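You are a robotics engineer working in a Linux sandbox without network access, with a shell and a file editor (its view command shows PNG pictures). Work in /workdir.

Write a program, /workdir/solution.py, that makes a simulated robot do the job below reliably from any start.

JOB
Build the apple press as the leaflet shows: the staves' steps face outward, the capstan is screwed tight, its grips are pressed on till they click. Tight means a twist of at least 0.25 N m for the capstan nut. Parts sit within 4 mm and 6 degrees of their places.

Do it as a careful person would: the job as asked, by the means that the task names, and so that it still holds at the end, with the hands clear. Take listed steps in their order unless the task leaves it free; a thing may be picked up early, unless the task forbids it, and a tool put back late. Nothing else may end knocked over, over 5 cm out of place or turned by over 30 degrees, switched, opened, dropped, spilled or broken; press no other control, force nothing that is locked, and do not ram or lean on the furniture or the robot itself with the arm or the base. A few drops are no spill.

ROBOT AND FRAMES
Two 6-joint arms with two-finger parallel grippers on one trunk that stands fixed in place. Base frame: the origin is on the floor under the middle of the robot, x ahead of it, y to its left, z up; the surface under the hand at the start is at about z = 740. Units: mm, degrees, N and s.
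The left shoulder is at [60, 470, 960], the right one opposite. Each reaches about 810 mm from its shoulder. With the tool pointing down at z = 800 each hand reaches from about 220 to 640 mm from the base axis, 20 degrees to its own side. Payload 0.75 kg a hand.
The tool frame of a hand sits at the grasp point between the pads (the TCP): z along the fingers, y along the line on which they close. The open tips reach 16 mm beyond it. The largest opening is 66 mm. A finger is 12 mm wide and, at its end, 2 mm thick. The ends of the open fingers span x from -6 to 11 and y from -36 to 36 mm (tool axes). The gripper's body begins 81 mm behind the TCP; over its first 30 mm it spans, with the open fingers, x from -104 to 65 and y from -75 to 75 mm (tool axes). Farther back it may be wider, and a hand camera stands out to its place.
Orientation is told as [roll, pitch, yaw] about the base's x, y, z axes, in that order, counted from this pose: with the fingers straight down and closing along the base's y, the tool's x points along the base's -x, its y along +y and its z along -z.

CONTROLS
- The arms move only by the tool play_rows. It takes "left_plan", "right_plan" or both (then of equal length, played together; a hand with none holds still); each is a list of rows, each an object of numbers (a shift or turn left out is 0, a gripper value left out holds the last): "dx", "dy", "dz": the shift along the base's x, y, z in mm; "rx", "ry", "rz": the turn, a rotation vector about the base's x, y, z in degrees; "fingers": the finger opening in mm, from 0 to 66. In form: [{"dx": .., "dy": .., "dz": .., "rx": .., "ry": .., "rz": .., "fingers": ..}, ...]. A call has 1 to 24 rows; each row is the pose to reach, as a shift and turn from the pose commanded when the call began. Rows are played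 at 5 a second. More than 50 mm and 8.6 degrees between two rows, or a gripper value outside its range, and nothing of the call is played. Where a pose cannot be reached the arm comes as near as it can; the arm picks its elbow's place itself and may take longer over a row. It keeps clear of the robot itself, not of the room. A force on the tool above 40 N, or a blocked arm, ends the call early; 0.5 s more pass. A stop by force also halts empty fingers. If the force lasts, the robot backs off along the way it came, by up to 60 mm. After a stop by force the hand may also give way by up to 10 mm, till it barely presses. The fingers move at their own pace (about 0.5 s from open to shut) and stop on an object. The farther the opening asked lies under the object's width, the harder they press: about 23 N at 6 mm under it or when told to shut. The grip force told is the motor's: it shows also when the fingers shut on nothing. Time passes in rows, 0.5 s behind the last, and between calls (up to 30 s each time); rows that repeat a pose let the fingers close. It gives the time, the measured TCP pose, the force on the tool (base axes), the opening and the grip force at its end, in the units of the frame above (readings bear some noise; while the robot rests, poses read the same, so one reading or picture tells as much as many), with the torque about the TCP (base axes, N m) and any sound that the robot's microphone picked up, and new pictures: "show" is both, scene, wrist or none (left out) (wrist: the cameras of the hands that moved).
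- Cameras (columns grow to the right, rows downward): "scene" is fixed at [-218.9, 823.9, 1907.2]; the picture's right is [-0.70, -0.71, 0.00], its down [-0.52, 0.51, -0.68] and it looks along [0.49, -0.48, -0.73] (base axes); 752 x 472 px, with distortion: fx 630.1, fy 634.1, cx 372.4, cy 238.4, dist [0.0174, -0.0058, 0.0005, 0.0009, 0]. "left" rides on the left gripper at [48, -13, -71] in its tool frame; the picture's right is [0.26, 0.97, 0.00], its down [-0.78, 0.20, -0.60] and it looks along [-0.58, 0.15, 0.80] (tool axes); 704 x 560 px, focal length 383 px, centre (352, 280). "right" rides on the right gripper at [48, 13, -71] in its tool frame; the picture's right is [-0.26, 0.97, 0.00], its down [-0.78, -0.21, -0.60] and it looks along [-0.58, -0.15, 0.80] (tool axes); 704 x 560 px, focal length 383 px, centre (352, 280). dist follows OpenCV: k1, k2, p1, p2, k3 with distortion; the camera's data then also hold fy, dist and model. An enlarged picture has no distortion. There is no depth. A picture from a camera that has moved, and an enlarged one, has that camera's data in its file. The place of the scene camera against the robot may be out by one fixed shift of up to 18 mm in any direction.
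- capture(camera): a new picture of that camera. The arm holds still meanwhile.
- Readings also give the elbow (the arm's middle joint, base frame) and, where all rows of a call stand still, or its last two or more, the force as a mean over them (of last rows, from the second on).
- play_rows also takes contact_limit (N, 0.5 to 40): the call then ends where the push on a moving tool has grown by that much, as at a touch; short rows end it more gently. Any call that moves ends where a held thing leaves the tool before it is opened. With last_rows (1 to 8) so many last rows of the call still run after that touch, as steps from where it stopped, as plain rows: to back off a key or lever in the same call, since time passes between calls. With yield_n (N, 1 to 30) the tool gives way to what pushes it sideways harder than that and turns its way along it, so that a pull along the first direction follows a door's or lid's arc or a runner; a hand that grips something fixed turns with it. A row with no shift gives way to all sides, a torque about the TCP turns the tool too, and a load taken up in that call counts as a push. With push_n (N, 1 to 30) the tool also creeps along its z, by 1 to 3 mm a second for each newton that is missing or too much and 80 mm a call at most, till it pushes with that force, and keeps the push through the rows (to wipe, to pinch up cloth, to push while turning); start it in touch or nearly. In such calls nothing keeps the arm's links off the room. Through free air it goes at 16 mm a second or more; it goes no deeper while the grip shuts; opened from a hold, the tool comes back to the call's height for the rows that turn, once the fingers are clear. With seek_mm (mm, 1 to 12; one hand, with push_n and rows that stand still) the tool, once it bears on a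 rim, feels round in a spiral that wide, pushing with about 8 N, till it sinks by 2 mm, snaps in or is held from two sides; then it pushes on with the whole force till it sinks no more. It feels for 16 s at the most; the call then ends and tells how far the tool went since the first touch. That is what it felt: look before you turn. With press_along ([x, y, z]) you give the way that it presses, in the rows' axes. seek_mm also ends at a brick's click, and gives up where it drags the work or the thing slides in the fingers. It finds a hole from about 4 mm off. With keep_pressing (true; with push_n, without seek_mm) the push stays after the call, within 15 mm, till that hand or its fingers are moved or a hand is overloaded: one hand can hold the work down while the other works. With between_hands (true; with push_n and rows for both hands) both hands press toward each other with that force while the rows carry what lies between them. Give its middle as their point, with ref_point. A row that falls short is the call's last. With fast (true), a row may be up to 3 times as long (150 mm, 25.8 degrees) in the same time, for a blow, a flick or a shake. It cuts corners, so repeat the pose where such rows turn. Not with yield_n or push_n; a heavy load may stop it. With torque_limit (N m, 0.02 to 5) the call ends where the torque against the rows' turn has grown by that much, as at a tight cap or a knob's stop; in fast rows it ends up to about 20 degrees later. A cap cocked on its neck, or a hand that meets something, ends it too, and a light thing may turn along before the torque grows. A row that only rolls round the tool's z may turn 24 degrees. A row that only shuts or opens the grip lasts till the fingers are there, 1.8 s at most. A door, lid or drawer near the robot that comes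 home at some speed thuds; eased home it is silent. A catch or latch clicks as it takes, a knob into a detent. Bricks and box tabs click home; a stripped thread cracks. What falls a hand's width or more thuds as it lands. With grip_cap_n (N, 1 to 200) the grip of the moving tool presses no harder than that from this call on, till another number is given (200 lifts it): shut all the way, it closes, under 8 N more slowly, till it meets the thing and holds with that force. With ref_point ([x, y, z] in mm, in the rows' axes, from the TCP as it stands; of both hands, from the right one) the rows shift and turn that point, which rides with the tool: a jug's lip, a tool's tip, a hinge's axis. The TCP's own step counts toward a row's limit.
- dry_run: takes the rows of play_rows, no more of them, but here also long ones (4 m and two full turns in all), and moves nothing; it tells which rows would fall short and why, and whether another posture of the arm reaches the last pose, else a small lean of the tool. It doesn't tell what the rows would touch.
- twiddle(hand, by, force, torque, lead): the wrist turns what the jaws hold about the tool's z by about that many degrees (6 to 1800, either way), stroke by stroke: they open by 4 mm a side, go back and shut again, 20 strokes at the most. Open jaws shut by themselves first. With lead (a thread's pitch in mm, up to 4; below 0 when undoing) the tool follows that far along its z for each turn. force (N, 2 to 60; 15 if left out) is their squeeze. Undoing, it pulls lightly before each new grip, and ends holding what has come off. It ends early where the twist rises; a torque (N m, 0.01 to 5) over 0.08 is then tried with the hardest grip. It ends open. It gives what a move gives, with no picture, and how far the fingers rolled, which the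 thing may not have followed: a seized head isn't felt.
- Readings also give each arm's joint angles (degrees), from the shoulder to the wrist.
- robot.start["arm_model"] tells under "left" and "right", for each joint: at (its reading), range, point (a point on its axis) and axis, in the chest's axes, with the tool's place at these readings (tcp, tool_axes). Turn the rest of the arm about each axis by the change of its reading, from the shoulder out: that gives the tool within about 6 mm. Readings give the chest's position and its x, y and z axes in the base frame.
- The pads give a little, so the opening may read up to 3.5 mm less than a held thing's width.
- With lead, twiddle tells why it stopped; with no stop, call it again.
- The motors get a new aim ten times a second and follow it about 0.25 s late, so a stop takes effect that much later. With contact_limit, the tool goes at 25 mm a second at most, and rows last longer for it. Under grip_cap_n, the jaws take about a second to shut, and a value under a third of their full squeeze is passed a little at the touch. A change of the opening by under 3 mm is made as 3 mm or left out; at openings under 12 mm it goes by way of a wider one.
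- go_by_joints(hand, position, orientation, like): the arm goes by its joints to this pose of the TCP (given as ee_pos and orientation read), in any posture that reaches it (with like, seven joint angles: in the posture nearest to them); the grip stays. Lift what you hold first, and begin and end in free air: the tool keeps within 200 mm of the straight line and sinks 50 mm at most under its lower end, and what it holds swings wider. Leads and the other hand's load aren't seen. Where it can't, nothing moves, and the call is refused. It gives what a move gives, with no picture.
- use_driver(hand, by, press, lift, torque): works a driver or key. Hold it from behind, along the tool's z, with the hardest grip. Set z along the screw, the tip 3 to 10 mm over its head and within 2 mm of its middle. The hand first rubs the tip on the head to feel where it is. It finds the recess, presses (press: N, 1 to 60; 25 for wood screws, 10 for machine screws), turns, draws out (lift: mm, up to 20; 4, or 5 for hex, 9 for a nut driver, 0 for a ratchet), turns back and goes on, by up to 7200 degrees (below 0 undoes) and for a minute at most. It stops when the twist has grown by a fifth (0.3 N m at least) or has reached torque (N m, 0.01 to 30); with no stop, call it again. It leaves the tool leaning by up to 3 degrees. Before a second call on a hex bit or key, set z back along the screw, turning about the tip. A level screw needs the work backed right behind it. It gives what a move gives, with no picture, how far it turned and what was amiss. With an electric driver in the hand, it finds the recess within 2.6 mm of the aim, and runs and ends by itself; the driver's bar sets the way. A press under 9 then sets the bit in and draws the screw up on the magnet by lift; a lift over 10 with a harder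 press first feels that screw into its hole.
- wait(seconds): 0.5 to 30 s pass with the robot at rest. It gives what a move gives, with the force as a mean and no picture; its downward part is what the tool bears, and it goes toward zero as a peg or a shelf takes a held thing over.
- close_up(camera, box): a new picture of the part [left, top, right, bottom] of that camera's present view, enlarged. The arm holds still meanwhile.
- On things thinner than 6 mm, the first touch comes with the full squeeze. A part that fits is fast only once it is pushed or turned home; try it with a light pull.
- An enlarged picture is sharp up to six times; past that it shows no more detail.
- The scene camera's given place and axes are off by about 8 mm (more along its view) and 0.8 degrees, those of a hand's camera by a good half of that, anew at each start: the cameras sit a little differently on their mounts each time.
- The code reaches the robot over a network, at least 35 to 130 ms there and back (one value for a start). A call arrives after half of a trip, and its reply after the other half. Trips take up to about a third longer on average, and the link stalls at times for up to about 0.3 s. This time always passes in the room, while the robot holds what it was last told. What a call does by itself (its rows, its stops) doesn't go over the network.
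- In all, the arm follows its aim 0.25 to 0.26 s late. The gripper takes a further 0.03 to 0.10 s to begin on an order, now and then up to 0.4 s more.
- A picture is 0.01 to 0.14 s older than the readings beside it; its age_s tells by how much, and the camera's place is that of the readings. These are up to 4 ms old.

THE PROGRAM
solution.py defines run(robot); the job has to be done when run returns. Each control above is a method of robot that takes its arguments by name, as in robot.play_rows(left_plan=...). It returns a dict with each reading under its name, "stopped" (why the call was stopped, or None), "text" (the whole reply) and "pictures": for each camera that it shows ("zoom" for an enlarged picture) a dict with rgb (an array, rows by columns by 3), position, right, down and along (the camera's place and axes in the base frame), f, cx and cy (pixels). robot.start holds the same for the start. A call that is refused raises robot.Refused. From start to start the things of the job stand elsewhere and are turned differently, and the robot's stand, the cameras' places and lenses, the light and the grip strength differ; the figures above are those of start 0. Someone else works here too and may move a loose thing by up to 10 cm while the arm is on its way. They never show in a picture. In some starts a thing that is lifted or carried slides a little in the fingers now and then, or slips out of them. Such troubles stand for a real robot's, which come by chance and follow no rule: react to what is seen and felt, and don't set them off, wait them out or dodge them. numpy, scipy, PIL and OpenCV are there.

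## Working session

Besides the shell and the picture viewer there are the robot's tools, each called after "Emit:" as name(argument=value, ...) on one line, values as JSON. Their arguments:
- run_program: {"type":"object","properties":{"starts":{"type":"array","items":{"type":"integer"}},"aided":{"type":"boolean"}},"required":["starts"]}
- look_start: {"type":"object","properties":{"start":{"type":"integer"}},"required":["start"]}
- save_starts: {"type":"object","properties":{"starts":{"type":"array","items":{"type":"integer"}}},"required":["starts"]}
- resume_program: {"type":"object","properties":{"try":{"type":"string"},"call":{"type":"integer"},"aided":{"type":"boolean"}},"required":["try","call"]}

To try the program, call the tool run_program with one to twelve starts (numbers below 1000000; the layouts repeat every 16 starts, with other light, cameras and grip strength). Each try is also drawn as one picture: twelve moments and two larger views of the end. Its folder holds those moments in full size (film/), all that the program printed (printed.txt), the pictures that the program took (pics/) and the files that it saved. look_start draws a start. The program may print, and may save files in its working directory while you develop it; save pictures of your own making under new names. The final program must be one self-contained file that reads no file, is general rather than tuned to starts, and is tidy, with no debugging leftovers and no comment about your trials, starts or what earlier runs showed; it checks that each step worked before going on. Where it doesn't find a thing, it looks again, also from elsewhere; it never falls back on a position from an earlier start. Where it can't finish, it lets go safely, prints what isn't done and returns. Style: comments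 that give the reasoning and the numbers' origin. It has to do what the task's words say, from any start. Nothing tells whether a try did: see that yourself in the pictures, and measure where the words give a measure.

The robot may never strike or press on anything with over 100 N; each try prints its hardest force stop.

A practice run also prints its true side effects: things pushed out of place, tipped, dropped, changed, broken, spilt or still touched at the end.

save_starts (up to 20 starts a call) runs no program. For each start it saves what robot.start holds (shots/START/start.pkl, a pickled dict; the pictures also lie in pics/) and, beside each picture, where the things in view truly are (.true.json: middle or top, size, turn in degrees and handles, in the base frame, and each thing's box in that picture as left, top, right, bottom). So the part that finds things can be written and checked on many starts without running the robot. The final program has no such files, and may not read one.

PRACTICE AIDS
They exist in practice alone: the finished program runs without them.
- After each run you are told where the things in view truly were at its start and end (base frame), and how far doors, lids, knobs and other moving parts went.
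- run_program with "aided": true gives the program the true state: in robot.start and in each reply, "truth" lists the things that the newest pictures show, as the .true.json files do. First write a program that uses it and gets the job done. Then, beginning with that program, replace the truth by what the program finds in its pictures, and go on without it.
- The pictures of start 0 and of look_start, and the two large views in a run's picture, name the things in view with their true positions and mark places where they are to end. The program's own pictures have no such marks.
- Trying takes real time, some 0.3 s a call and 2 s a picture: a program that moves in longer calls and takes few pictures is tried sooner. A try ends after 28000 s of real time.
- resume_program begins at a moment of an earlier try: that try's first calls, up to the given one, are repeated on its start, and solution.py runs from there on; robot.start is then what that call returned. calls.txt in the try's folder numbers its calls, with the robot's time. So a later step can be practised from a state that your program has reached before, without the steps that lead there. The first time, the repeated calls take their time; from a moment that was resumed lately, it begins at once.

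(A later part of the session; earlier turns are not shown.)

```bash
cd /workdir; cat src/55_arm.py src/60_space.py
```

```text
# ---------------------------------------------------------------- moving a soft arm

OPEN = 66.0


class Stopped(Trouble):
    """The robot ended a move by itself."""


class Friction:
    """How far a joint's aim must lie beyond the place where it is to stop.

    A joint sags with its load, and sticks within a band that widens with the load. The
    figures come from slow moves up and down; each settled move refines them.
    """

    def __init__(self):
        # Per joint, in degrees: sag per N m, band, band per N m, and a rest that follows what is carried.
        self.values = np.array([[0, 0.12, 0, 0], [-0.185, 0.73, 0.062, 0], [-0.14, 0.25, 0.08, 0],
                                [0, 0.12, 0, 0], [-0.5, 0.2, 0, 0], [0, 0.15, 0, 0]]) * DEG
        doubt = np.array([[0, 0.04, 0, 0.02], [0.02, 0.15, 0.015, 0.08], [0.04, 0.1, 0.02, 0.08],
                          [0, 0.05, 0, 0.05], [0.3, 0.06, 0, 0.05], [0, 0.05, 0, 0.05]]) * DEG
        self.covariance = doubt[:, :, None] ** 2 * np.eye(4)

    @staticmethod
    def terms(load, way):
        return np.stack([load, way, way * abs(load), np.ones_like(load)], -1)

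    def lead(self, load, way):
        return dot(self.terms(load, way), self.values)

    def learn(self, load, way, lead, noise):
        for joint in np.nonzero(way)[0]:
            terms, covariance = self.terms(load, way)[joint], self.covariance[joint]
            covariance[3, 3] += (0.015 * DEG) ** 2
            variance = terms @ covariance @ terms + noise[joint] ** 2
            surprise = lead[joint] - terms @ self.values[joint]
            if surprise ** 2 < 12 * variance:
                gain = covariance @ terms / variance
                self.values[joint] += gain * surprise
                covariance -= np.outer(gain, gain) * variance


class Arm:
    """One arm, commanded in true joint angles."""

    # Readings kept well inside the joints' ranges, away from a straight elbow or wrist,
    # and from postures in which the hand comes near its own arm.
    LOWEST = np.array([-110, -40, 33, -165, 14, -168]) * DEG
    HIGHEST = np.array([110, 67, 145, 165, 114, 168]) * DEG
    # N m per radian that a joint trails its aim, and how many N m friction leaves unsure. The
    # lag tells a push far better than the force reading does, which is 20 N out along a stretched arm.
    STIFFNESS = np.array([110, 310, 410, 50, 115, 18.0])
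    UNSURE = np.array([0.4, 2.0, 1.5, 3.0, 0.4, 1.0])

    def __init__(self, robot, hand, calibration, heard):
        self.robot, self.hand, self.calibration, self.heard = robot, hand, calibration, heard
        self.geometry, self.friction = calibration.geometry[hand], Friction()
        self.reply = {key: value for key, value in robot.start.items() if key.startswith(hand)}
        self.aim = read_tool(self.reply, hand)  # the pose last commanded, from which rows count
        self.anchored = False  # whether that pose is truly known
        self.held = None  # a part, with its pose in the tool's frame

    @property
    def offsets(self):
        return self.calibration.offsets(self.hand)

    @property
    def readings(self):
        return self.geometry.joints(read_tool(self.reply, self.hand))

    @property
    def joints(self):
        return self.readings + self.offsets

    @property
    def tool(self):
        return self.geometry.tool(self.joints)

    @property
    def gap(self):
        return self.reply[self.hand + "_finger_gap"]

    def allows(self, joints, slack=0.0):
        return ((joints - self.offsets > self.LOWEST - slack) & (joints - self.offsets < self.HIGHEST + slack)).all(-1)

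    def strain(self, joints):
        """A cost that grows toward the limits; a nearly straight elbow is the least exact."""
        room = np.minimum(joints - self.offsets - self.LOWEST, self.HIGHEST - joints + self.offsets)
        return dot(np.exp(-np.maximum(room, 0) / (np.array([6, 4, 12, 10, 8, 8]) * DEG)), [1, 1, 2, 1, 1.5, 1])

    def load(self, joints):
        """Gravity's torque on each joint in N m, from rough masses in kg."""
        shoulder, elbow, wrist, palm, tool = self.geometry.links(joints)
        at = [link[..., :3, 3] for link in (shoulder, elbow, wrist, tool)]
        masses = [(1, 0.8, 0.3 * at[0] + 0.7 * at[1]), (2, 0.75, 0.38 * at[1] + 0.62 * at[2]),
                  (4, 0.75, 0.57 * at[2] + 0.43 * at[3]), (4, self.held.kind.mass if self.held else 0, at[3])]
        result = np.zeros(np.shape(joints))
        for joint, link in ((1, shoulder), (2, elbow), (4, palm)):
            for last, mass, centre in masses:
                if last >= joint:
                    result[..., joint] += 9.81e-3 * mass * dot(np.cross(UP, centre - link[..., :3, 3]), link[..., :3, 1])
        return result

    def note(self, reply):
        self.reply.update({key: value for key, value in reply.items() if key.startswith(self.hand)})
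        self.heard.update(re.findall("[a-z]+", str(reply.get("heard") or "")))

    def anchor(self):
        """Command the present pose outright, since rows count from a pose that no reading tells."""
        aim = self.geometry.tool(self.readings + self.friction.lead(self.load(self.joints), np.zeros(6)))
        angles = Rotation.from_matrix((aim @ TOOL_DOWN)[:3, :3]).as_euler("xyz", degrees=True)
        with suppress(self.robot.Refused):  # then it is tried again before the next move
            self.note(self.robot.go_by_joints(hand=self.hand, position=aim[:3, 3].tolist(), orientation=angles.tolist(),
                                              like=list(self.reply[self.hand + "_joint angles"])))
            self.aim, self.anchored = aim, True

    def play(self, path, ways, fingers=None):
        """Play true joint angles as rows, each led by what friction asks for the way that its joints go."""
        if not self.anchored:
            self.anchor()
        aims = []
        for aim in self.geometry.tool(path - self.offsets + self.friction.lead(self.load(path), ways)):
            last = aims[-1] if aims else self.aim
            step = step_of(inverse(last) @ aim)
            pieces = int(max(norm(step[:3]) / 48, norm(step[3:]) / (8.3 * DEG))) + 1
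            aims += [last @ nudge(step * k / pieces) for k in range(1, pieces + 1)]
        for first in range(0, len(aims), 24):
            rows = []
            for aim in aims[first:first + 24]:
                change = np.r_[aim[:3, 3] - self.aim[:3, 3], step_of(aim @ inverse(self.aim))[3:] / DEG]
                rows.append(dict(zip(("dx", "dy", "dz", "rx", "ry", "rz"), change.tolist())))
                if fingers is not None:
                    rows[-1]["fingers"] = float(fingers)
            reply = self.robot.play_rows(**{self.hand + "_plan": rows})
            self.note(reply)
            self.aim = aim
            if reply["stopped"] or "out of reach" in reply["text"]:
                self.aim, self.anchored = read_tool(reply, self.hand), False
                raise Stopped(f"the {self.hand} arm was stopped: {reply['stopped'] or 'out of reach'}")

    def follow(self, path, fingers=None, free=True, hold=2):
        """Go along joint angles, one row each, and rest with the aim in the middle of the sticking band.

        An aim left at the band's edge would let the arm creep on. Only a free move teaches
        the friction model.
        """
        start = self.joints
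        steps = np.diff(np.r_[[start], path], axis=0)
        ways = np.clip(steps / (0.02 * DEG), -1, 1)
        path = np.r_[[start], path, np.repeat(path[-1:], hold + 1, 0)]
        ways = np.r_[0.8 * ways[:1], ways, np.repeat(ways[-1:], hold, 0), np.zeros((1, 6))]
        lead = self.friction.lead(self.load(path[-1]), ways[-2])
        self.play(path, ways, fingers)
        if free:
            went = (self.joints - path[max(len(path) - hold - 6, 0)]) * ways[-2]
            # Each call's aim comes out some 0.35 mm and 0.15 degrees off.
            noise = np.sqrt(np.linalg.inv(self.geometry.jacobian(path[-1])) ** 2 @ np.repeat([0.35, 0.15 * DEG], 3) ** 2)
            way = np.where((went > 0.03 * DEG) & (abs(ways[-2]) == 1), ways[-2], 0)
            self.friction.learn(self.load(path[-1]), way, lead + path[-1] - self.joints, noise + 0.03 * DEG)

    def travel(self, corners, fingers=None, speed=30.0):
        """Go through joint-space corners, easing in and out of each leg; speed is in mm a row."""
        last = self.joints
        path = [] if fingers is None or abs(fingers - self.gap) < 2 else [last] * 2
        for corner in corners:
            rows = int(1.5 * self.distance(last, corner) / speed) + 2
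            path += [last + (corner - last) * (1 - np.cos(np.pi * k / rows)) / 2 for k in range(1, rows + 1)]
            last = corner
        self.follow(np.array(path), fingers)

    @staticmethod
    def distance(first, second):
        """About how far the hand's parts travel between two postures."""
        return norm((second - first) * [600, 600, 400, 260, 260, 200])

    def line(self, tool, speed):
        """Joint angles along a straight line to a tool pose, and which of them the arm can get to."""
        step = step_of(inverse(self.tool) @ tool)
        rows = int((norm(step[:3]) + 100 * norm(step[3:])) / speed) + 1
        path = self.geometry.joints(self.tool @ nudge(step * np.arange(1, rows + 1)[:, None] / rows))
        return path, np.minimum.accumulate(self.allows(path, np.array([5, 2, 5, 6, 6, 4]) * DEG))

    def slide(self, tool, speed=8.0, free=True):
        path, possible = self.line(tool, speed)
        if not possible.all():
            raise Trouble(f"the {self.hand} arm can't reach that far")
        self.follow(path, free=free)

    def rise(self, height, speed=8.0):
        """Go straight up, as far as the arm can."""
        path, possible = self.line(shift(z=height) @ self.tool, speed)
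        if possible.any():
            self.follow(path[possible], free=False)

    def settle(self, tool, point=np.zeros(3), within=0.6, tries=4):
        """Correct till a point that rides with the tool is over its place; height may be off by more."""
        def error():
            return norm((place(self.tool, point[None]) - place(tool, point[None]))[0] * [1, 1, 0.4])

        for _ in range(tries):
            if error() < within and norm(step_of(inverse(tool) @ self.tool)[3:]) < 0.6 * DEG:
                break
            self.follow(self.geometry.joints(tool)[None])
        if error() > within + 4:
            self.anchored = False
            raise Trouble(f"the {self.hand} hand stays {error():.0f} mm off its aim")

    def set_fingers(self, opening, rows=3):
        self.play(np.repeat(self.joints[None], rows, 0), np.zeros((rows, 6)), opening)

    def levers(self, point):
        """N m on each joint for a newton along x, y and z at a point that rides with the tool."""
        jacobian = self.geometry.jacobian(self.joints)
        return (jacobian[:3] + np.cross(jacobian[3:].T, self.tool[:3, :3] @ point).T) / 1000

    def push(self, point, force):
        """Aim so far past the present posture that a point which can't move pushes with this force, and no other way."""
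        aim = self.joints + force @ self.levers(point) / self.STIFFNESS
        self.play(np.repeat(aim[None], 6, 0), np.zeros((6, 6)))

    def felt(self, point, aim):
        """The force with which a point pushes, from how far the joints trail an aim."""
        levers = self.levers(point) / self.UNSURE
        return np.linalg.solve(levers @ levers.T + np.eye(3) / 30 ** 2, levers @ ((aim - self.joints) * self.STIFFNESS / self.UNSURE))


# ---------------------------------------------------------------- free space

class Relief:
    """The height of everything on the table, on a 1 mm grid, and the same grown sideways by several reaches."""

    CORNER, SIZE = np.array([150, -900]), np.array([850, 1750])
    REACHES = np.array([0, 1, 2, 3, 4, 6, 8, 11, 15, 20, 25])
    FAR = 25.0

    def __init__(self, table, things):
        self.table = table
        top = np.zeros(self.SIZE[::-1], np.int16)  # in quarter millimetres
        faces = [place(frame, shape.faces[shape.normals @ frame[2, :3] > 0.01]) for shape, frame in things]
        for face in sorted(np.concatenate(faces), key=lambda face: face[:, 2].max()):
            corners = np.round((face[:, :2] - self.CORNER) * 16).astype(np.int32)
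            cv2.fillConvexPoly(top, corners, max(int(4 * (face[:, 2].max() - table)), 0), shift=4)
        layers = []
        for reach in range(self.REACHES[-1] + 1):
            if reach in self.REACHES:
                layers.append(top)
            top = cv2.dilate(top, cv2.getStructuringElement(cv2.MORPH_RECT if reach % 2 else cv2.MORPH_CROSS, (3, 3)))
        self.layers = cv2.merge(layers).reshape(-1, len(layers))

    def cells(self, points):
        index = np.clip(points[..., :2] - self.CORNER + 0.5, 0, self.SIZE - 1).astype(np.int32)
        return index[..., 1] * self.SIZE[0] + index[..., 0]

    def height(self, points, layer=0):
        return self.table + self.layers[self.cells(points), layer] / 4

    def clearance(self, points):
        """Each point's distance from the nearest thing, up to FAR; below zero inside one."""
        cells, level = self.cells(points), points[..., 2] - self.table
        near = level - self.layers[cells, -1] / 4 < self.FAR
        above = (level[near, None] - self.layers[cells[near]] / 4).astype(np.float32)
        beside = np.hypot(np.maximum(above[:, 1:], 0), (self.REACHES[:-1] + 0.5).astype(np.float32)).min(1)
        result = np.full(level.shape, self.FAR)
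        result[near] = np.minimum(np.minimum(above[:, 0], beside), self.FAR)
        return result

    def shows(self, eyes, points):
        """Whether the line from each point to its eye runs free."""
        heading = unit(eyes - points)[..., None, :]
        along = points[..., None, :] + heading * np.r_[8:60:5, 60:200:9][:, None]
        return (along[..., 2] > self.height(along)).all(-1)


class Body:
    """Points on an arm and what it carries, to try against a relief."""

    def __init__(self, arm):
        self.arm = arm
        self.fingers = np.concatenate([finger.surface(5.0)[0] + [0, side * 1e-3, 0] for finger, side in zip(FINGERS, (1, -1))])
        self.palm = palm_shape(arm.hand).surface(11.0)[0]
        self.forearm = box(-28, 28, -32, 32, -200, 25).surface(22.0)[0]

    def room(self, relief, joints, gap):
        """At each posture, the fingers' clearance and that of the rest. The farther from the fingertips, the more room is kept."""
        _, _, wrist, _, tool = self.arm.geometry.links(joints)
        fingers = self.fingers + np.sign(self.fingers[:, 1:2]) * [0, 0.5, 0] * np.asarray(gap)[..., None, None]
        near, far = ((relief.clearance(place(tool, points)) - 0.03 * np.maximum(-points[..., 2], 0)).min(-1)
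                     for points in (fingers, self.palm))
        return near, np.minimum(far, relief.clearance(place(wrist, self.forearm)).min(-1) - 8)

    def clearance(self, relief, joints, gap, cargo=np.zeros((0, 3))):
        """The least clearance at each posture, with points that the hand carries.

        The lowest 30 mm over the table count as taken, since a part may have been moved there unseen.
        """
        points = place(self.arm.geometry.tool(joints), np.r_[cargo, [TIP]])
        return np.min([*self.room(relief, joints, gap), relief.clearance(points).min(-1),
                       points[..., 2].min(-1) - relief.table - 30], 0)

    def route(self, relief, goal, gap, cargo=np.zeros((0, 3)), margin=16.0):
        """Corners of a free way in joint space, from a road map whose legs are tried only when used."""
        arm, start = self.arm, self.arm.joints
        ends = np.array([start, goal])
        tight = self.clearance(relief, ends, gap, cargo) - 1.5

        def free(first, second):
            path = first + (second - first) * np.linspace(0, 1, int(arm.distance(first, second) / 12) + 3)[:, None]
            # Near an end that is itself in a tight place, the margin starts from what there is.
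            needed = np.minimum((tight + 0.2 * arm.distance(path[:, None], ends)).min(1), margin)
            return (self.clearance(relief, path, gap, cargo) >= needed).all()

        if free(start, goal):
            return [goal]
        raised = [arm.geometry.joints(shift(z=rise) @ arm.geometry.tool(ends)) for rise in (30, 60, 100, 150, 220)]
        between = start + (goal - start) * RANDOM.uniform(-0.1, 1.1, (300, 1)).clip(0, 1)
        between += (RANDOM.normal([0, -12, 3, 0, -4, 0], [8, 12, 14, 12, 14, 14], (300, 6))
                    * RANDOM.uniform(0.3, 1.5, (300, 1)) * DEG)
        nodes = np.concatenate(raised + [between])
        nodes = nodes[arm.allows(nodes)]
        nodes = np.r_[ends, nodes[self.clearance(relief, nodes, gap, cargo) > margin]]
        cost, tried = arm.distance(nodes[:, None], nodes) + 60, set()
        cost[0, 1] = np.inf
        for _ in range(500):
            before = dijkstra(cost, indices=0, return_predecessors=True)[1]
            chain = [1]
            while chain[0] > 0:
                chain.insert(0, before[chain[0]])
            if chain[0] < 0:
                break
            for leg in zip(chain, chain[1:]):
                if leg not in tried and not free(*nodes[list(leg)]):
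                    cost[leg] = np.inf
                    break
                tried.add(leg)
            else:
                return list(nodes[chain[1:]])
        raise Trouble(f"the {arm.hand} arm finds no free way")


def finger_occluders(tool, gap):
    """The fingers, a little nearer to the camera and to each other than they are, so that their edges are hidden too."""
    return [(finger, tool @ shift(0.6, side * (gap / 2 - 0.7), 0.7)) for finger, side in zip(FINGERS, (1, -1))] + [
        (finger, tool @ shift(0.6, side * (gap / 2 + 0.7), 0.7)) for finger, side in zip(FINGERS, (1, -1))]


def vantage_points(arm, targets, distances, elevations, count=4000):
    """Random reachable postures whose camera has one of the targets in the part of its picture above the fingers."""
    targets = np.atleast_2d(targets)
    targets = targets[RANDOM.integers(len(targets), size=count)]
    bearing, roll = RANDOM.uniform(-np.pi, np.pi, (2, count))
    looking = (pose(position=targets) @ turn(2, bearing) @ turn(1, (90 + RANDOM.uniform(*elevations, count)) * DEG)
               @ turn(2, roll) @ shift(z=-RANDOM.uniform(*distances, count)))
    cameras = looking @ turn(1, RANDOM.normal(0, 4, count) * DEG) @ turn(0, -RANDOM.uniform(12, 22, count) * DEG)
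    joints = arm.geometry.joints(cameras @ inverse(arm.calibration.mount(arm.hand)))
    return joints[arm.allows(joints)]


def in_view(arm, joints, points, relief=None):
    """Per posture and point, whether the camera would show it past the open fingers."""
    mount, tools = arm.calibration.mount(arm.hand), arm.geometry.tool(joints)
    in_tool = place(inverse(tools), points)
    local = place(inverse(mount), in_tool)
    # The picture spans 0.92 and 0.73 of the distance to either side; a margin is left for the arm's errors.
    seen = (abs(local[..., 0]) < 0.85 * local[..., 2]) & (abs(local[..., 1]) < 0.67 * local[..., 2])
    for finger, frame in finger_occluders(np.eye(4), OPEN - 6)[:2]:
        seen[seen] = ~finger.hides(mount[:3, 3] - frame[:3, 3], in_tool[seen] - frame[:3, 3])
    if relief:
        posture, point = np.nonzero(seen)
        seen[seen] = relief.shows((tools @ mount)[posture, :3, 3], points[point])
    return seen
```

```bash
cd /workdir; cat src/70_cell.py
```

```text
# ---------------------------------------------------------------- the work cell

TABLE = 740.0  # as told; the calibration says where it truly is
# The part of the table in the arms' reach, from the press, which is bolted to its middle.
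NEAR_CORNER, FAR_CORNER = np.array([-240, -640]), np.array([330, 560])
TABLE_RIM = roofs([-260, -260], [-222, 500], [-680, -680], [680, -636], 0.5 - BOWL_FLOOR)  # wooden, so it could pass for a stave
WALL = -830.0  # to the right of the press
LEAFLET_HEIGHT = 290.0
# The robot keeps its hands off its stand and its arms' feet, as dry runs show; 20 mm are added for the readings' errors.
STAND = roofs(0, [195, 230, 230], [-900, -590, 350], [850, -350, 590], [865, 900, 900])
# What there is to find, the largest first, since each find is masked out of the next search.
PARTS = {BOARD: 1, STRAINER: 1, HOOP: 1, NUT: 1, SPACER: 2, COLLAR: 1, GRIP: 2, STAVE: 8}


class Part:
    def __init__(self, kind, frame):
        self.kind, self.frame = kind, frame

    @property
    def middle(self):
        return place(self.frame, self.kind.shape.middle[None])[0]

    def overlaps(self, other):
        """Whether the two surfaces cut through each other, as two fits to one thing do."""
        gaps = KDTree(place(other.frame, other.kind.points)).query(place(self.frame, self.kind.points))[0]
        return np.mean(gaps < 4) > 0.2


class Cell:
    """The two arms, and what is known of the things around them."""

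    def __init__(self, robot):
        self.robot = robot
        self.calibration = Calibration({hand: Geometry(robot.start, hand) for hand in HANDS}, [500, 50, TABLE + BOWL_FLOOR])
        self.heard = set()  # the words for the sounds that the microphone picked up
        self.arms = {hand: Arm(robot, hand, self.calibration, self.heard) for hand in HANDS}
        self.bodies = {hand: Body(arm) for hand, arm in self.arms.items()}
        self.shots = deque(maxlen=60)  # the latest pictures, as they came
        self.away = set()
        self.rack = None
        self.loose, self.built = [], []  # built parts have their poses in the base's frame
        # Till the table has been looked at, all of it counts as taller than the press, and its far side as tall as the leaflet.
        self.blocks = roofs([200, 680], 1000, -900, 850, [TABLE + 200, TABLE + LEAFLET_HEIGHT])
        self.remap()

    @property
    def base(self):
        return self.calibration.base()

    @property
    def table(self):
        return self.base[2, 3] - BOWL_FLOOR

    def things(self, without=()):
        """Shape and pose of the press as it stands, the rack and the loose parts."""
        return ([(BASE, self.base)] + [(RACK, self.rack)] * (self.rack is not None)
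                + [(part.kind.shape, self.base @ part.frame) for part in self.built if part not in without]
                + [(part.kind.shape, part.frame) for part in self.loose if part not in without])

    def relief_of(self, things):
        wall = roofs(0, 1200, -1200, max(self.base[1, 3] + WALL, -895), 1700)
        return Relief(self.table, things + [(self.blocks + wall + STAND, np.eye(4))])

    def remap(self):
        self.relief = self.relief_of(self.things())

    # ---- moving and looking

    def go(self, arm, joints, fingers=None):
        """Bring an arm to a posture, with the other one out on its own side."""
        for other in self.arms.values():
            if other is not arm:
                self.withdraw(other)
        self.away.discard(arm.hand)
        self.move(arm, joints, fingers, 25 if arm.held else 35)

    def withdraw(self, arm):
        if arm.hand not in self.away:
            self.move(arm, np.array([0, -18, 98, 0, 85, 0]) * DEG, None if arm.held else OPEN, 40)
            self.away.add(arm.hand)

    def move(self, arm, joints, fingers, speed):
        """Go by a free way. The fingers take their new opening first, once they are clear of what they would sweep."""
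        body = self.bodies[arm.hand]
        if fingers is not None and abs(fingers - arm.gap) > 2:
            heights = np.arange(0, 80, 10)
            postures = arm.geometry.joints(shift(z=heights) @ arm.tool)
            room = np.min([body.room(self.relief, postures, gap)[0] for gap in np.linspace(arm.gap, fingers, 5)], 0)
            if room[0] < 5:
                arm.rise(heights[room.clip(None, 8).argmax()])
        cargo = place(arm.held.frame, arm.held.kind.points) if arm.held else np.zeros((0, 3))
        arm.travel(body.route(self.relief, joints, arm.gap if fingers is None else fingers, cargo), fingers, speed)

    def shoot(self, arm):
        data = self.robot.capture(camera=arm.hand)["pictures"][arm.hand]
        self.shots.append((arm.hand, data, arm.gap))
        return self.picture(*self.shots[-1])

    def picture(self, hand, data, gap):
        camera = self.calibration.camera(hand, self.calibration.read_joints(hand, data))
        return Picture(data, camera, finger_occluders(camera @ inverse(self.calibration.mount(hand)), gap))

    def free_postures(self, arm, joints, count):
        joints = joints[arm.strain(joints) < 1.0][:count]
        return joints[self.bodies[arm.hand].clearance(self.relief, joints, OPEN) > 15]

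    def nearest(self, arm, joints):
        joints = self.free_postures(arm, joints[np.argsort(arm.distance(joints, arm.joints))], 200)
        if not len(joints):
            raise Trouble(f"the {arm.hand} camera can't get a view")
        return joints[0]

    # ---- calibration

    def red_disc(self, picture):
        """The place where the picture looks most like the red base, and the share of the base that shows there."""
        grid = level_grid([265, -600], [800, 600], TABLE + BOWL_FLOOR + 15, 4)
        pixels = picture.project(grid)
        red, blue, _ = cv2.split(sample(picture.colour, pixels))
        evidence = sample(picture.clear, pixels) * (1.5 * ((red > 0.6) & (abs(blue) < 0.45 * red)) - 0.5)
        patch = cv2.getStructuringElement(cv2.MORPH_ELLIPSE, (51, 51)).astype(np.float32)
        share = cv2.filter2D(evidence, -1, patch / patch.sum(), borderType=cv2.BORDER_CONSTANT)
        best = np.unravel_index(share.argmax(), share.shape)
        return grid[best], share[best]

    def find_base(self):
        """Roughly where the base is, from the first pictures or else from looks along the table."""
        pictures = [self.picture(hand, self.robot.start["pictures"][hand], OPEN) for hand in HANDS]
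        spot, share = max(map(self.red_disc, pictures), key=lambda found: found[1])
        for y in (100, -100, 300, -300, 450, -450):
            if share > 0.25:
                self.calibration.expect(spot)
                return
            arm = self.arms["left" if y > 0 else "right"]
            self.go(arm, self.nearest(arm, vantage_points(arm, [480, y, TABLE], (380, 480), (50, 90))), OPEN)
            spot, share = self.red_disc(self.shoot(arm))
        raise Trouble("the press base isn't to be seen")

    def calibrate(self, arm):
        """Look at the base, each time from where the calibration is least sure, till it predicts what is seen."""
        calibration, hand, misses = self.calibration, arm.hand, 0
        for _ in range(24):
            good = calibration.count(hand)
            rim = place(self.base, np.array([[75.0, 0, 20], [-75, 0, 20], [0, 75, 20], [0, -75, 20]]))
            joints = vantage_points(arm, rim.mean(0), (240, 430), (36, 88), 12000)
            joints = self.free_postures(arm, joints[in_view(arm, joints, rim).all(1)], 150)
            if not len(joints):
                raise Trouble(f"the {hand} camera can't get a view of the base")
            doubts = np.sqrt(np.trace(calibration.base_doubt(hand, joints - arm.offsets)[:, :3, :3], axis1=1, axis2=2))
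            if good >= 7 and doubts.max() < 1.0:
                return
            self.go(arm, joints[np.argmax(np.log(doubts) - arm.distance(joints, arm.joints) / (4000 if good else 300))], OPEN)
            picture = self.shoot(arm)
            guess, doubt = self.base, calibration.base_doubt(hand, arm.readings)
            if not good:
                spot, share = self.red_disc(picture)
                guess, doubt = pose(guess[:3, :3], np.r_[spot[:2], guess[2, 3]]), spread(8, 8, 16, 3.5, 3.5, 7)
                if not calibration.views and share > 0.25:
                    calibration.expect(spot)
            seen = any(self.sight_base(picture, guess, doubt, tries) for tries in (1500, 6000))
            misses = 0 if seen else misses + 1
            if misses >= 3 and good < 4:  # an early view must have been wrong
                calibration.forget(hand)
        if calibration.count(hand) < 6:
            raise Trouble(f"the {hand} arm couldn't be calibrated on the base")

    def sight_base(self, picture, guess, doubt, tries=1000):
        """Fit the base in the latest picture and, if half its edges are found, add that to the calibration."""
        hand, data, _ = self.shots[-1]
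        fit = fit_shape(BASE, [picture], guess, doubt, True, tries)
        if fit.share < 0.5 or fit.count < 100:
            return False
        fit = refine(BASE, [picture], fit.frame, fit.frame, spread(5, 5, 5, 3, 3, 3), (0.8, 0.6, 0.6), True)
        return self.calibration.add(hand, self.calibration.read_joints(hand, data), inverse(picture.frame) @ fit.frame, fit.covariance)

    # ---- keeping track of the table

    @property
    def area(self):
        return self.base[:2, 3] + NEAR_CORNER, self.base[:2, 3] + FAR_CORNER

    def missing(self):
        """How many parts of each kind are unaccounted for."""
        held = [arm.held for arm in self.arms.values() if arm.held]
        return Counter(PARTS) - Counter(part.kind for part in self.loose + self.built + held)

    def scan(self, points, pictures=()):
        """Add pictures, from either arm, till they show nearly all of these points of the table from well above."""
        def well_seen(eyes):
            return (norm(eyes - points) < 560) & (unit(eyes - points)[..., 2] > 0.66)

        pictures, bare = list(pictures), self.relief_of(self.things()) if self.rack is not None else Relief(self.table, self.things())
        wanted = bare.height(points, 8) < self.table + 40
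        for picture in pictures:
            eye = picture.frame[:3, 3]
            wanted &= ~(picture.sees(points) & well_seen(eye) & bare.shows(eye, points))
        while wanted.any() and len(pictures) < 40:
            choices = []
            for arm in self.arms.values():
                joints = self.free_postures(arm, vantage_points(arm, points[wanted], (300, 480), (50, 90)), 100)
                eyes = (arm.geometry.tool(joints) @ self.calibration.mount(arm.hand))[:, None, :3, 3]
                seen = in_view(arm, joints, points, bare) & well_seen(eyes) & wanted
                cost = arm.distance(joints, arm.joints) / 2000 + 0.3 * (arm.hand in self.away)
                choices += [(count / (1 + price), arm, posture, view)
                            for count, price, posture, view in zip(seen.sum(1), cost, joints, seen)]
            _, arm, posture, view = max(choices, key=lambda choice: choice[0], default=(0, None, None, np.zeros(1)))
            if view.sum() <= len(points) / 200:
                break
            self.go(arm, posture, OPEN)
            pictures.append(self.shoot(arm))
            wanted &= ~view
        return pictures

    def survey(self):
        """The first look over the whole table, to which the calibration's pictures add much."""
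        points = level_grid(*self.area, self.table + 10, 30).reshape(-1, 3)
        pictures = self.scan(points, [self.picture(*shot) for shot in self.shots])
        for _ in range(3):
            self.find_rack(pictures)
            self.observe(pictures)
            if self.rack is not None:
                self.find_blocks(pictures)
                return
            pictures += self.scan(points)
        raise Trouble("the stave rack isn't to be seen")

    def find_rack(self, pictures):
        pictures = [picture.covered(self.things()) for picture in pictures]
        for frame in candidates(FULL_RACK, pictures, *self.area, self.table, 2):
            fit = measure(FULL_RACK, pictures, frame, 5, 4)
            if fit:
                self.rack = fit.frame
                self.loose += [Part(STAVE, self.rack @ spot) for spot in RACK_PLACES]
                return

    def find_blocks(self, pictures):
        """Wherever no picture shows bare table and no known thing explains it, something as tall as the leaflet stands."""
        low, high = self.area
        grid = level_grid([self.base[0, 3] + 120, low[1] + 30], high + [150, 110], self.table, 5)
        painted, view = paint_map([picture.covered([]) for picture in pictures], "table", grid)
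        bare = cv2.morphologyEx(((painted > 0.5) & (view > 0)).any(0).astype(np.uint8), cv2.MORPH_OPEN, np.ones((3, 3)))
        hidden = (bare == 0) & (Relief(self.table, self.things()).height(grid, 8) <= self.table)
        hidden = cv2.morphologyEx(hidden.astype(np.uint8), cv2.MORPH_OPEN, np.ones((11, 11)))
        hidden = cv2.dilate(hidden, np.ones((3, 3)))
        hidden[-1] = 1
        # Each strip of the table counts as blocked from its first hidden point to the far edge.
        x, y, _ = grid[hidden.argmax(0), np.arange(grid.shape[1])].T
        self.blocks = roofs(x - 2.5, 1000, y - 2.5, y + 2.5, self.table + LEAFLET_HEIGHT)
        self.remap()

    def observe(self, pictures, measured=None):
        """Bring the loose parts, but for one just measured, up to date; says whether any has gone or turned up."""
        before, unseen = list(self.loose), []
        for part in (part for part in before if part is not measured):
            views = [paint_share(part.kind, picture.covered(self.things([part])), part.frame) for picture in pictures]
            painted = [painted for painted, visible in views if visible > 0.6]
            if not painted:
                unseen.append(part)
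            elif max(painted) < 0.42:
                self.loose.remove(part)
        pictures = [picture.covered(self.things() + [(TABLE_RIM, self.base)]) for picture in pictures]
        for kind in PARTS:
            # A part that isn't in view where it was may have been moved into view.
            moved = [part for part in unseen if part.kind is kind and part.frame[2, 3] < self.table + 3 + 20 * (kind is GRIP)]
            count = self.missing()[kind] + len(moved)
            frames = candidates(kind, pictures, *self.area, self.table, count + 1) if count else []
            fits = [measure(kind, pictures, frame, 4, 6) for frame in frames
                    if self.relief.height(frame[:3, 3]) < self.table + LEAFLET_HEIGHT - 10]
            for fit in sorted(filter(None, fits), key=lambda fit: -fit.share):
                part = Part(kind, fit.frame)
                if not (self.missing()[kind] or moved) or any(part.overlaps(other) for other in self.loose):
                    continue
                if not self.missing()[kind]:
                    moved.sort(key=lambda other: -norm(other.middle - part.middle))
                    self.loose.remove(moved.pop())
                self.loose.append(part)
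                pictures = [picture.covered([(kind.shape, fit.frame)]) for picture in pictures]
        if self.loose != before:
            self.remap()
        return self.loose != before
```

```bash
cd /workdir; cat src/80_handling.py
```

```text
# ---------------------------------------------------------------- choosing grasps

class Grasp:
    """A plan to move a part: who takes it, how, and to which pose it is brought."""

    def __init__(self, cost, arm, part, in_hand, width, goal):
        self.cost, self.arm, self.part, self.in_hand, self.width, self.goal = cost, arm, part, in_hand, width, goal
        self.final = True  # else the goal is a spot on the table, for a fresh grasp

    @property
    def tool(self):
        return self.part.frame @ inverse(self.in_hand)


def taking_gap(width):
    return np.minimum(width + 16, OPEN)


def leaving_gap(width):
    return np.minimum(width + 8, OPEN)


class Planner(Cell):
    """All last approaches are vertical, so that the height map need only be asked at their lowest pose."""

    setbacks = 0

    def pose_costs(self, arm, tools, gaps, rise, relief):
        """How awkward it is to come down on each tool pose from a height; infinite if it can't be done."""
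        low, high = arm.geometry.joints(tools), arm.geometry.joints(shift(z=rise) @ tools)
        possible = (arm.allows(low) & arm.allows(high) & (arm.distance(low, high) < 150 + 3 * rise)
                    & (abs(tools[..., 2, 1]) < 0.2) & (tools[..., 2, 2] < 0.3))
        costs = np.full(possible.shape, np.inf)
        if possible.any():
            low, high = low[possible], high[possible]
            fingers, rest = np.min([self.bodies[arm.hand].room(relief, low, np.broadcast_to(gap, possible.shape)[possible])
                                    for gap in gaps], 0)
            costs[possible] = np.where((fingers > 0.5) & (rest > 2), 3 * np.exp(-fingers / 2.5) + 4 * np.exp(-rest / 5)
                                       + np.maximum(arm.strain(low), arm.strain(high)) + 0.5 * (1 + tools[possible][:, 2, 2]), np.inf)
        return costs

    def take_costs(self, arm, part):
        """Per like pose of the part and per grasp."""
        grasps, widths, costs = part.kind.grasps
        return costs + self.pose_costs(arm, part.frame @ part.kind.likes[:, None] @ grasps, [taking_gap(widths)], 50, self.relief)

    def leave_costs(self, arm, kind, goals, rise, relief):
        grasps, widths, _ = kind.grasps
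        return self.pose_costs(arm, goals[:, None] @ grasps, [widths, leaving_gap(widths)], rise, relief)

    def best_grasp(self, arm, part, take, goals, leave):
        """After setbacks chance has a say, so that a failed grasp isn't tried over and over."""
        total = take.min(0) + leave.min(0) + RANDOM.uniform(-0.3, 0.3, take.shape[1]) * self.setbacks
        grasp, kind = total.argmin(), part.kind
        like = kind.likes[take[:, grasp].argmin()]
        return Grasp(total[grasp], arm, part, inverse(like @ kind.grasps[0][grasp]), kind.grasps[1][grasp],
                     goals[leave[:, grasp].argmin()] @ inverse(like))

    def plan(self, parts, goals, rise):
        """The best way to bring one of these parts to one of the goals, or else to a spot from which it can be brought there."""
        kind, arms = parts[0].kind, self.arms.values()
        takes = {(arm, part): self.take_costs(arm, part) for arm in arms for part in parts}
        leaves = {arm: self.leave_costs(arm, kind, goals, rise, self.relief) for arm in arms}
        best = min((self.best_grasp(arm, part, take, goals, leaves[arm]) for (arm, part), take in takes.items()),
                   key=lambda plan: plan.cost)
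        if best.cost > 4:
            first, part = min(takes, key=lambda key: takes[key].min())
            second = min(leaves, key=lambda arm: leaves[arm].min())
            for spot in self.free_spots(kind, part.frame, first, second):
                spot = spot @ kind.likes
                there = {arm: self.leave_costs(arm, kind, spot, 50, self.relief) for arm in (first, second)}
                relay = self.best_grasp(first, part, takes[first, part], spot, there[first])
                onward = (there[second].min(0) + leaves[second].min(0)).min()
                # Each further grasp is a further risk. A move that leads nowhere is still better than none.
                relay.cost, relay.final = max(relay.cost, min(onward, 20)) + 2, False
                best = min(best, relay, key=lambda plan: plan.cost)
        if best.cost == np.inf:
            raise Trouble(f"no grasp brings the {kind.name} to its place")
        return best

    def free_spots(self, kind, frame, *arms):
        """Poses in easy reach of these arms in which a part can be laid down, the usual way or much as it lies at a pose."""
        rests = kind.rests[sorted({0, np.argmax(kind.rests[:, 2, :3] @ frame[2, :3])})]
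        radius = norm(place(rests, kind.points)[..., :2]).max()
        low, high = self.area
        spots = level_grid(low + radius + 15, high, self.table, 15).reshape(-1, 3)
        if kind is HOOP:  # too wide for the table between the press and the rack, but the emptied rack bears it
            spots = np.r_[spots, place(self.rack, level_grid([-20, -20], [21, 21], RACK_TOP, 20).reshape(-1, 3))]
        ring = np.linspace(0, radius + 5, 5)[:, None, None] * turn(2, np.arange(16) * np.pi / 8)[:, :3, 0]
        spots = spots[(self.relief.height(spots[:, None] + ring.reshape(-1, 3), 9) <= spots[:, 2:] + 0.5).all(1)]
        reach = np.max([abs(norm((spots - arm.geometry.shoulder)[:, :2]) - 420) for arm in arms], 0)
        return [shift(*spot) @ turn(2, RANDOM.uniform(0, 2 * np.pi)) @ rest for spot in distinct(spots[np.argsort(reach)], 45, 12)
                for rest in rests for _ in range(1 if kind.sides == ROUND and rest[2, 2] > 0.9 else 4)]

    def easiest(self, arm, goals, rise):
        """Of several goals, the one best reached with the part as it now sits in the fingers."""
        tools = shift(z=3) @ goals @ inverse(arm.held.frame)
        costs = (self.pose_costs(arm, tools, [arm.gap, leaving_gap(arm.gap)], rise, self.relief)
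                 + arm.distance(arm.geometry.joints(tools), arm.joints) / 300)
        if costs.min() == np.inf:
            raise Trouble(f"the {arm.held.kind.name} sits too badly in the fingers")
        return goals[costs.argmin()]


# ---------------------------------------------------------------- taking and setting down

def apart(kind, first, second):
    """How far any point of a part lies from where it would be at another pose."""
    return norm(place(first, kind.points) - place(second, kind.points)).max(-1)


class Handling(Planner):
    """Moves parts, and deals with those that have been moved or have slipped."""

    def find(self, kind, near):
        """The loose parts of a kind; if one is unaccounted for, look round its last place, then all over the table."""
        points = level_grid(*self.area, self.table + 10, 30).reshape(-1, 3)
        for reach in (140, 300, np.inf, np.inf):
            if not self.missing()[kind]:
                break
            self.observe(self.scan(points[norm((points - near)[:, :2]) < reach]))
        parts = [part for part in self.loose if part.kind is kind]
        if not parts:
            raise Trouble(f"the {kind.name} isn't to be found")
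        return parts

    def look_at(self, arm, kind, frame, tool):
        """A picture of a part from a pose a little behind and above a tool pose, where the arm errs as it will there."""
        back, up, side = RANDOM.uniform([0, 15, -25], [100, 90, 25], (150, 3)).T
        joints = arm.geometry.joints(shift(z=up) @ tool @ shift(0, side, -back))
        joints = joints[arm.allows(joints)]
        joints = joints[self.bodies[arm.hand].clearance(self.relief, joints, OPEN) > 10]
        if not len(joints):
            joints = self.nearest(arm, vantage_points(arm, frame[:3, 3], (180, 320), (45, 90)))[None]
        upper = place(frame, kind.points[kind.normals @ frame[2, :3] > -0.1])
        seen = in_view(arm, joints, upper[::len(upper) // 60 + 1], self.relief).mean(1)
        away = norm(arm.geometry.tool(joints)[:, :3, 3] - tool[:3, 3])
        self.go(arm, joints[np.argmax(seen - away / 600 - 0.1 * arm.strain(joints))], OPEN)
        return self.shoot(arm)

    def approach(self, plan):
        """Come to just above the grasp, measuring the part from farther off and again from there."""
        arm, part, kind = plan.arm, plan.part, plan.part.kind
        picture, planned = self.look_at(arm, kind, part.frame, plan.tool), part.frame
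        fit = measure(kind, [picture.covered(self.things([part]))], planned, 3, 3, 0.15)
        if fit:
            part.frame = fit.frame
        else:
            self.loose.remove(part)
        self.remap()
        if self.observe([picture], part) or not fit or apart(kind, part.frame, planned) > 8:
            raise Trouble(f"things round the {kind.name} aren't where they were")
        self.go(arm, arm.geometry.joints(shift(z=30) @ plan.tool), taking_gap(plan.width))
        fit = fit_shape(kind.shape, [self.shoot(arm).covered(self.things([part]))], part.frame,
                        resting_doubt(kind, part.frame, 1, 1))
        if fit.count > 40 and fit.share < 0.3:
            raise Trouble(f"the {kind.name} has moved")

    def pinch(self, arm, tool, width):
        """Come straight down to a tool pose and close on something of this width."""
        arm.slide(shift(z=8) @ tool)
        arm.settle(shift(z=8) @ tool, PAD, 1.2)
        arm.slide(tool, 3)
        arm.settle(tool, PAD, 1.0, 2)
        arm.set_fingers(0, 5)
        gap = arm.gap
        if not -4 < gap - width < 2.5:  # the pads give, so the gap reads up to 3.5 mm under the width
            arm.set_fingers(taking_gap(width))
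            raise Trouble(f"the {arm.hand} fingers closed to {gap:.0f} mm, not {width:.0f}")

    def take(self, plan):
        arm, part = plan.arm, plan.part
        self.approach(plan)
        self.pinch(arm, plan.tool, plan.width)
        in_hand = inverse(arm.tool) @ part.frame
        arm.held = Part(part.kind, shift(y=(plan.in_hand - in_hand)[1, 3]) @ in_hand)  # the pads centre it
        self.loose.remove(part)
        self.remap()
        arm.rise(35, 6)

    def check_hold(self, arm):
        """Measure how the part sits in the fingers. Gives the picture with the part covered."""
        picture, held = self.shoot(arm), arm.held
        tool = picture.frame @ inverse(self.calibration.mount(arm.hand))
        # The pads fix the part along their line; it may shift between them and swing about that line.
        lever = np.eye(6)
        lever[:3, 3:] = np.cross(np.eye(3), held.frame[:3, 3] - PAD).T
        for slide, swing in ((1.5, 2.5), (5, 12), (7, 35)):
            doubt = respread(lever @ spread(slide, 0.6, slide, 1.5, swing, 1.5) @ lever.T, held.frame)
            fit = fit_shape(held.kind.shape, [picture.covered(self.things())], tool @ held.frame, doubt)
            if fit.share > 0.5:
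                held.frame = inverse(tool) @ fit.frame
                return picture.covered([(held.kind.shape, fit.frame)])
        raise Trouble(f"the {held.kind.name} can't be made out in the fingers")

    def sight_support(self, arm, picture, support):
        """Measure what the held part goes on in the same picture as the part, so that the arm's errors drop out."""
        if support is None:
            self.sight_base(picture.covered(self.things()[1:]), self.base, self.calibration.base_doubt(arm.hand, arm.readings))
        else:
            self.refit(support, picture, spread(2, 2, 2, 1, 1, 2.5))

    def refit(self, part, picture, doubt):
        """Measure a part on the press anew; says whether it was seen."""
        fit = fit_shape(part.kind.shape, [picture.covered(self.things([part]))], self.base @ part.frame, doubt)
        if fit.share < 0.47 or fit.count < 30:
            return False
        part.frame = inverse(self.base) @ fit.frame
        self.remap()
        return True

    def insert(self, plan, seats, entry, rest, support=None):
        """Lower the held part to rest mm above one of its seats, and give that seat in the base's frame.

        Seats are given on the support, or else on the base. Entry is the height over a seat at which the part first engages.
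        """
        arm, held = plan.arm, plan.arm.held

        def goals():
            return self.base @ (np.eye(4) if support is None else support.frame) @ seats

        def tool_at(rise, offset=(0, 0)):
            return shift(*offset, rise) @ goals()[chosen] @ inverse(held.frame)

        chosen = apart(held.kind, goals(), plan.goal).argmin()
        self.go(arm, arm.geometry.joints(tool_at(entry + 18)))
        # A picture tells least about distance, so further tries go along the line of sight first.
        sight = unit((arm.tool @ held.frame - arm.tool @ arm.geometry.mount)[:2, 3])
        for along, across in ((0, 0), (0, 0), (2, 0), (-2, 0), (0, 2), (0, -2), (4, 0), (-4, 0)):
            offset = along * sight + across * sight[::-1] * [1, -1]
            for _ in range(3):
                before = tool_at(0)
                self.sight_support(arm, self.check_hold(arm), support)
                if apart(held.kind, held.frame, plan.in_hand) > 6:
                    chosen = apart(held.kind, goals(), self.easiest(arm, shift(z=rest) @ goals(), entry + 10)).argmin()
                if apart(held.kind, tool_at(0) @ held.frame, before @ held.frame) < 4:
                    break
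                self.go(arm, arm.geometry.joints(tool_at(entry + 14)))
            arm.slide(tool_at(entry + 5, offset), 4)
            arm.settle(tool_at(entry + 5, offset), held.frame[:3, 3])
            arm.slide(tool_at(max(entry - 9, rest), offset), 2, free=False)
            if (arm.tool @ held.frame - goals()[chosen])[2, 3] < entry - 4:
                arm.slide(tool_at(rest), 5, free=False)
                return inverse(self.base) @ goals()[chosen]
            arm.slide(tool_at(entry + 14), 4, free=False)
        raise Trouble(f"the {held.kind.name} doesn't go in")

    def lay_down(self, arm, spot):
        """Set the held part on the table."""
        held = arm.held
        self.go(arm, arm.geometry.joints(shift(z=25) @ spot @ inverse(held.frame)))
        with suppress(Trouble):
            self.check_hold(arm)
        tool = spot @ inverse(held.frame)
        arm.slide(shift(z=6) @ tool, 5)
        arm.settle(shift(z=6) @ tool, held.frame[:3, 3], 2.0)
        arm.slide(shift(z=-3) @ tool, 1.5, free=False)
        spot = pose(spot[:3, :3], np.r_[(arm.tool @ held.frame)[:2, 3], spot[2, 3]])
        self.release(arm, self.loose, spot, 40)

    def release(self, arm, parts, frame, rise):
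        """Let go of the held part, which then is one of these parts and at this pose."""
        arm.set_fingers(leaving_gap(arm.gap + 1), 4)
        parts.append(Part(arm.held.kind, frame))
        arm.held = None
        self.remap()
        arm.rise(rise)

    def recover(self, arm):
        """After a trouble, leave a hand empty and in free air."""
        for _ in range(3):
            try:
                if arm.held:
                    arm.set_fingers(0)
                    arm.held = arm.held if arm.gap > 1 else None
                arm.rise(50)
                if arm.held:
                    spots = self.free_spots(arm.held.kind, arm.tool @ arm.held.frame, arm)
                    self.lay_down(arm, self.easiest(arm, (np.array(spots)[:, None] @ arm.held.kind.likes).reshape(-1, 4, 4), 30))
                return
            except Trouble as trouble:
                print(trouble)

    def bring(self, kind, seats, entry, rest, finish, support=None):
        """Take a part of a kind to one of its seats and finish it there; after a trouble, start again."""
        near, self.setbacks = self.base[:3, 3], 0
        for _ in range(12):
            goals = self.base @ (np.eye(4) if support is None else support.frame) @ seats
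            plan = self.plan(self.find(kind, near), shift(z=rest) @ goals, entry - rest + 18)
            try:
                self.take(plan)
                if not plan.final:
                    self.lay_down(plan.arm, plan.goal)
                    continue
                return finish(plan.arm, self.insert(plan, seats, entry, rest, support))
            except Trouble as trouble:
                print(trouble)
                near, self.setbacks = plan.arm.tool[:3, 3], self.setbacks + 1
                self.recover(plan.arm)
        raise Trouble(f"the {kind.name} couldn't be put in its place")
```

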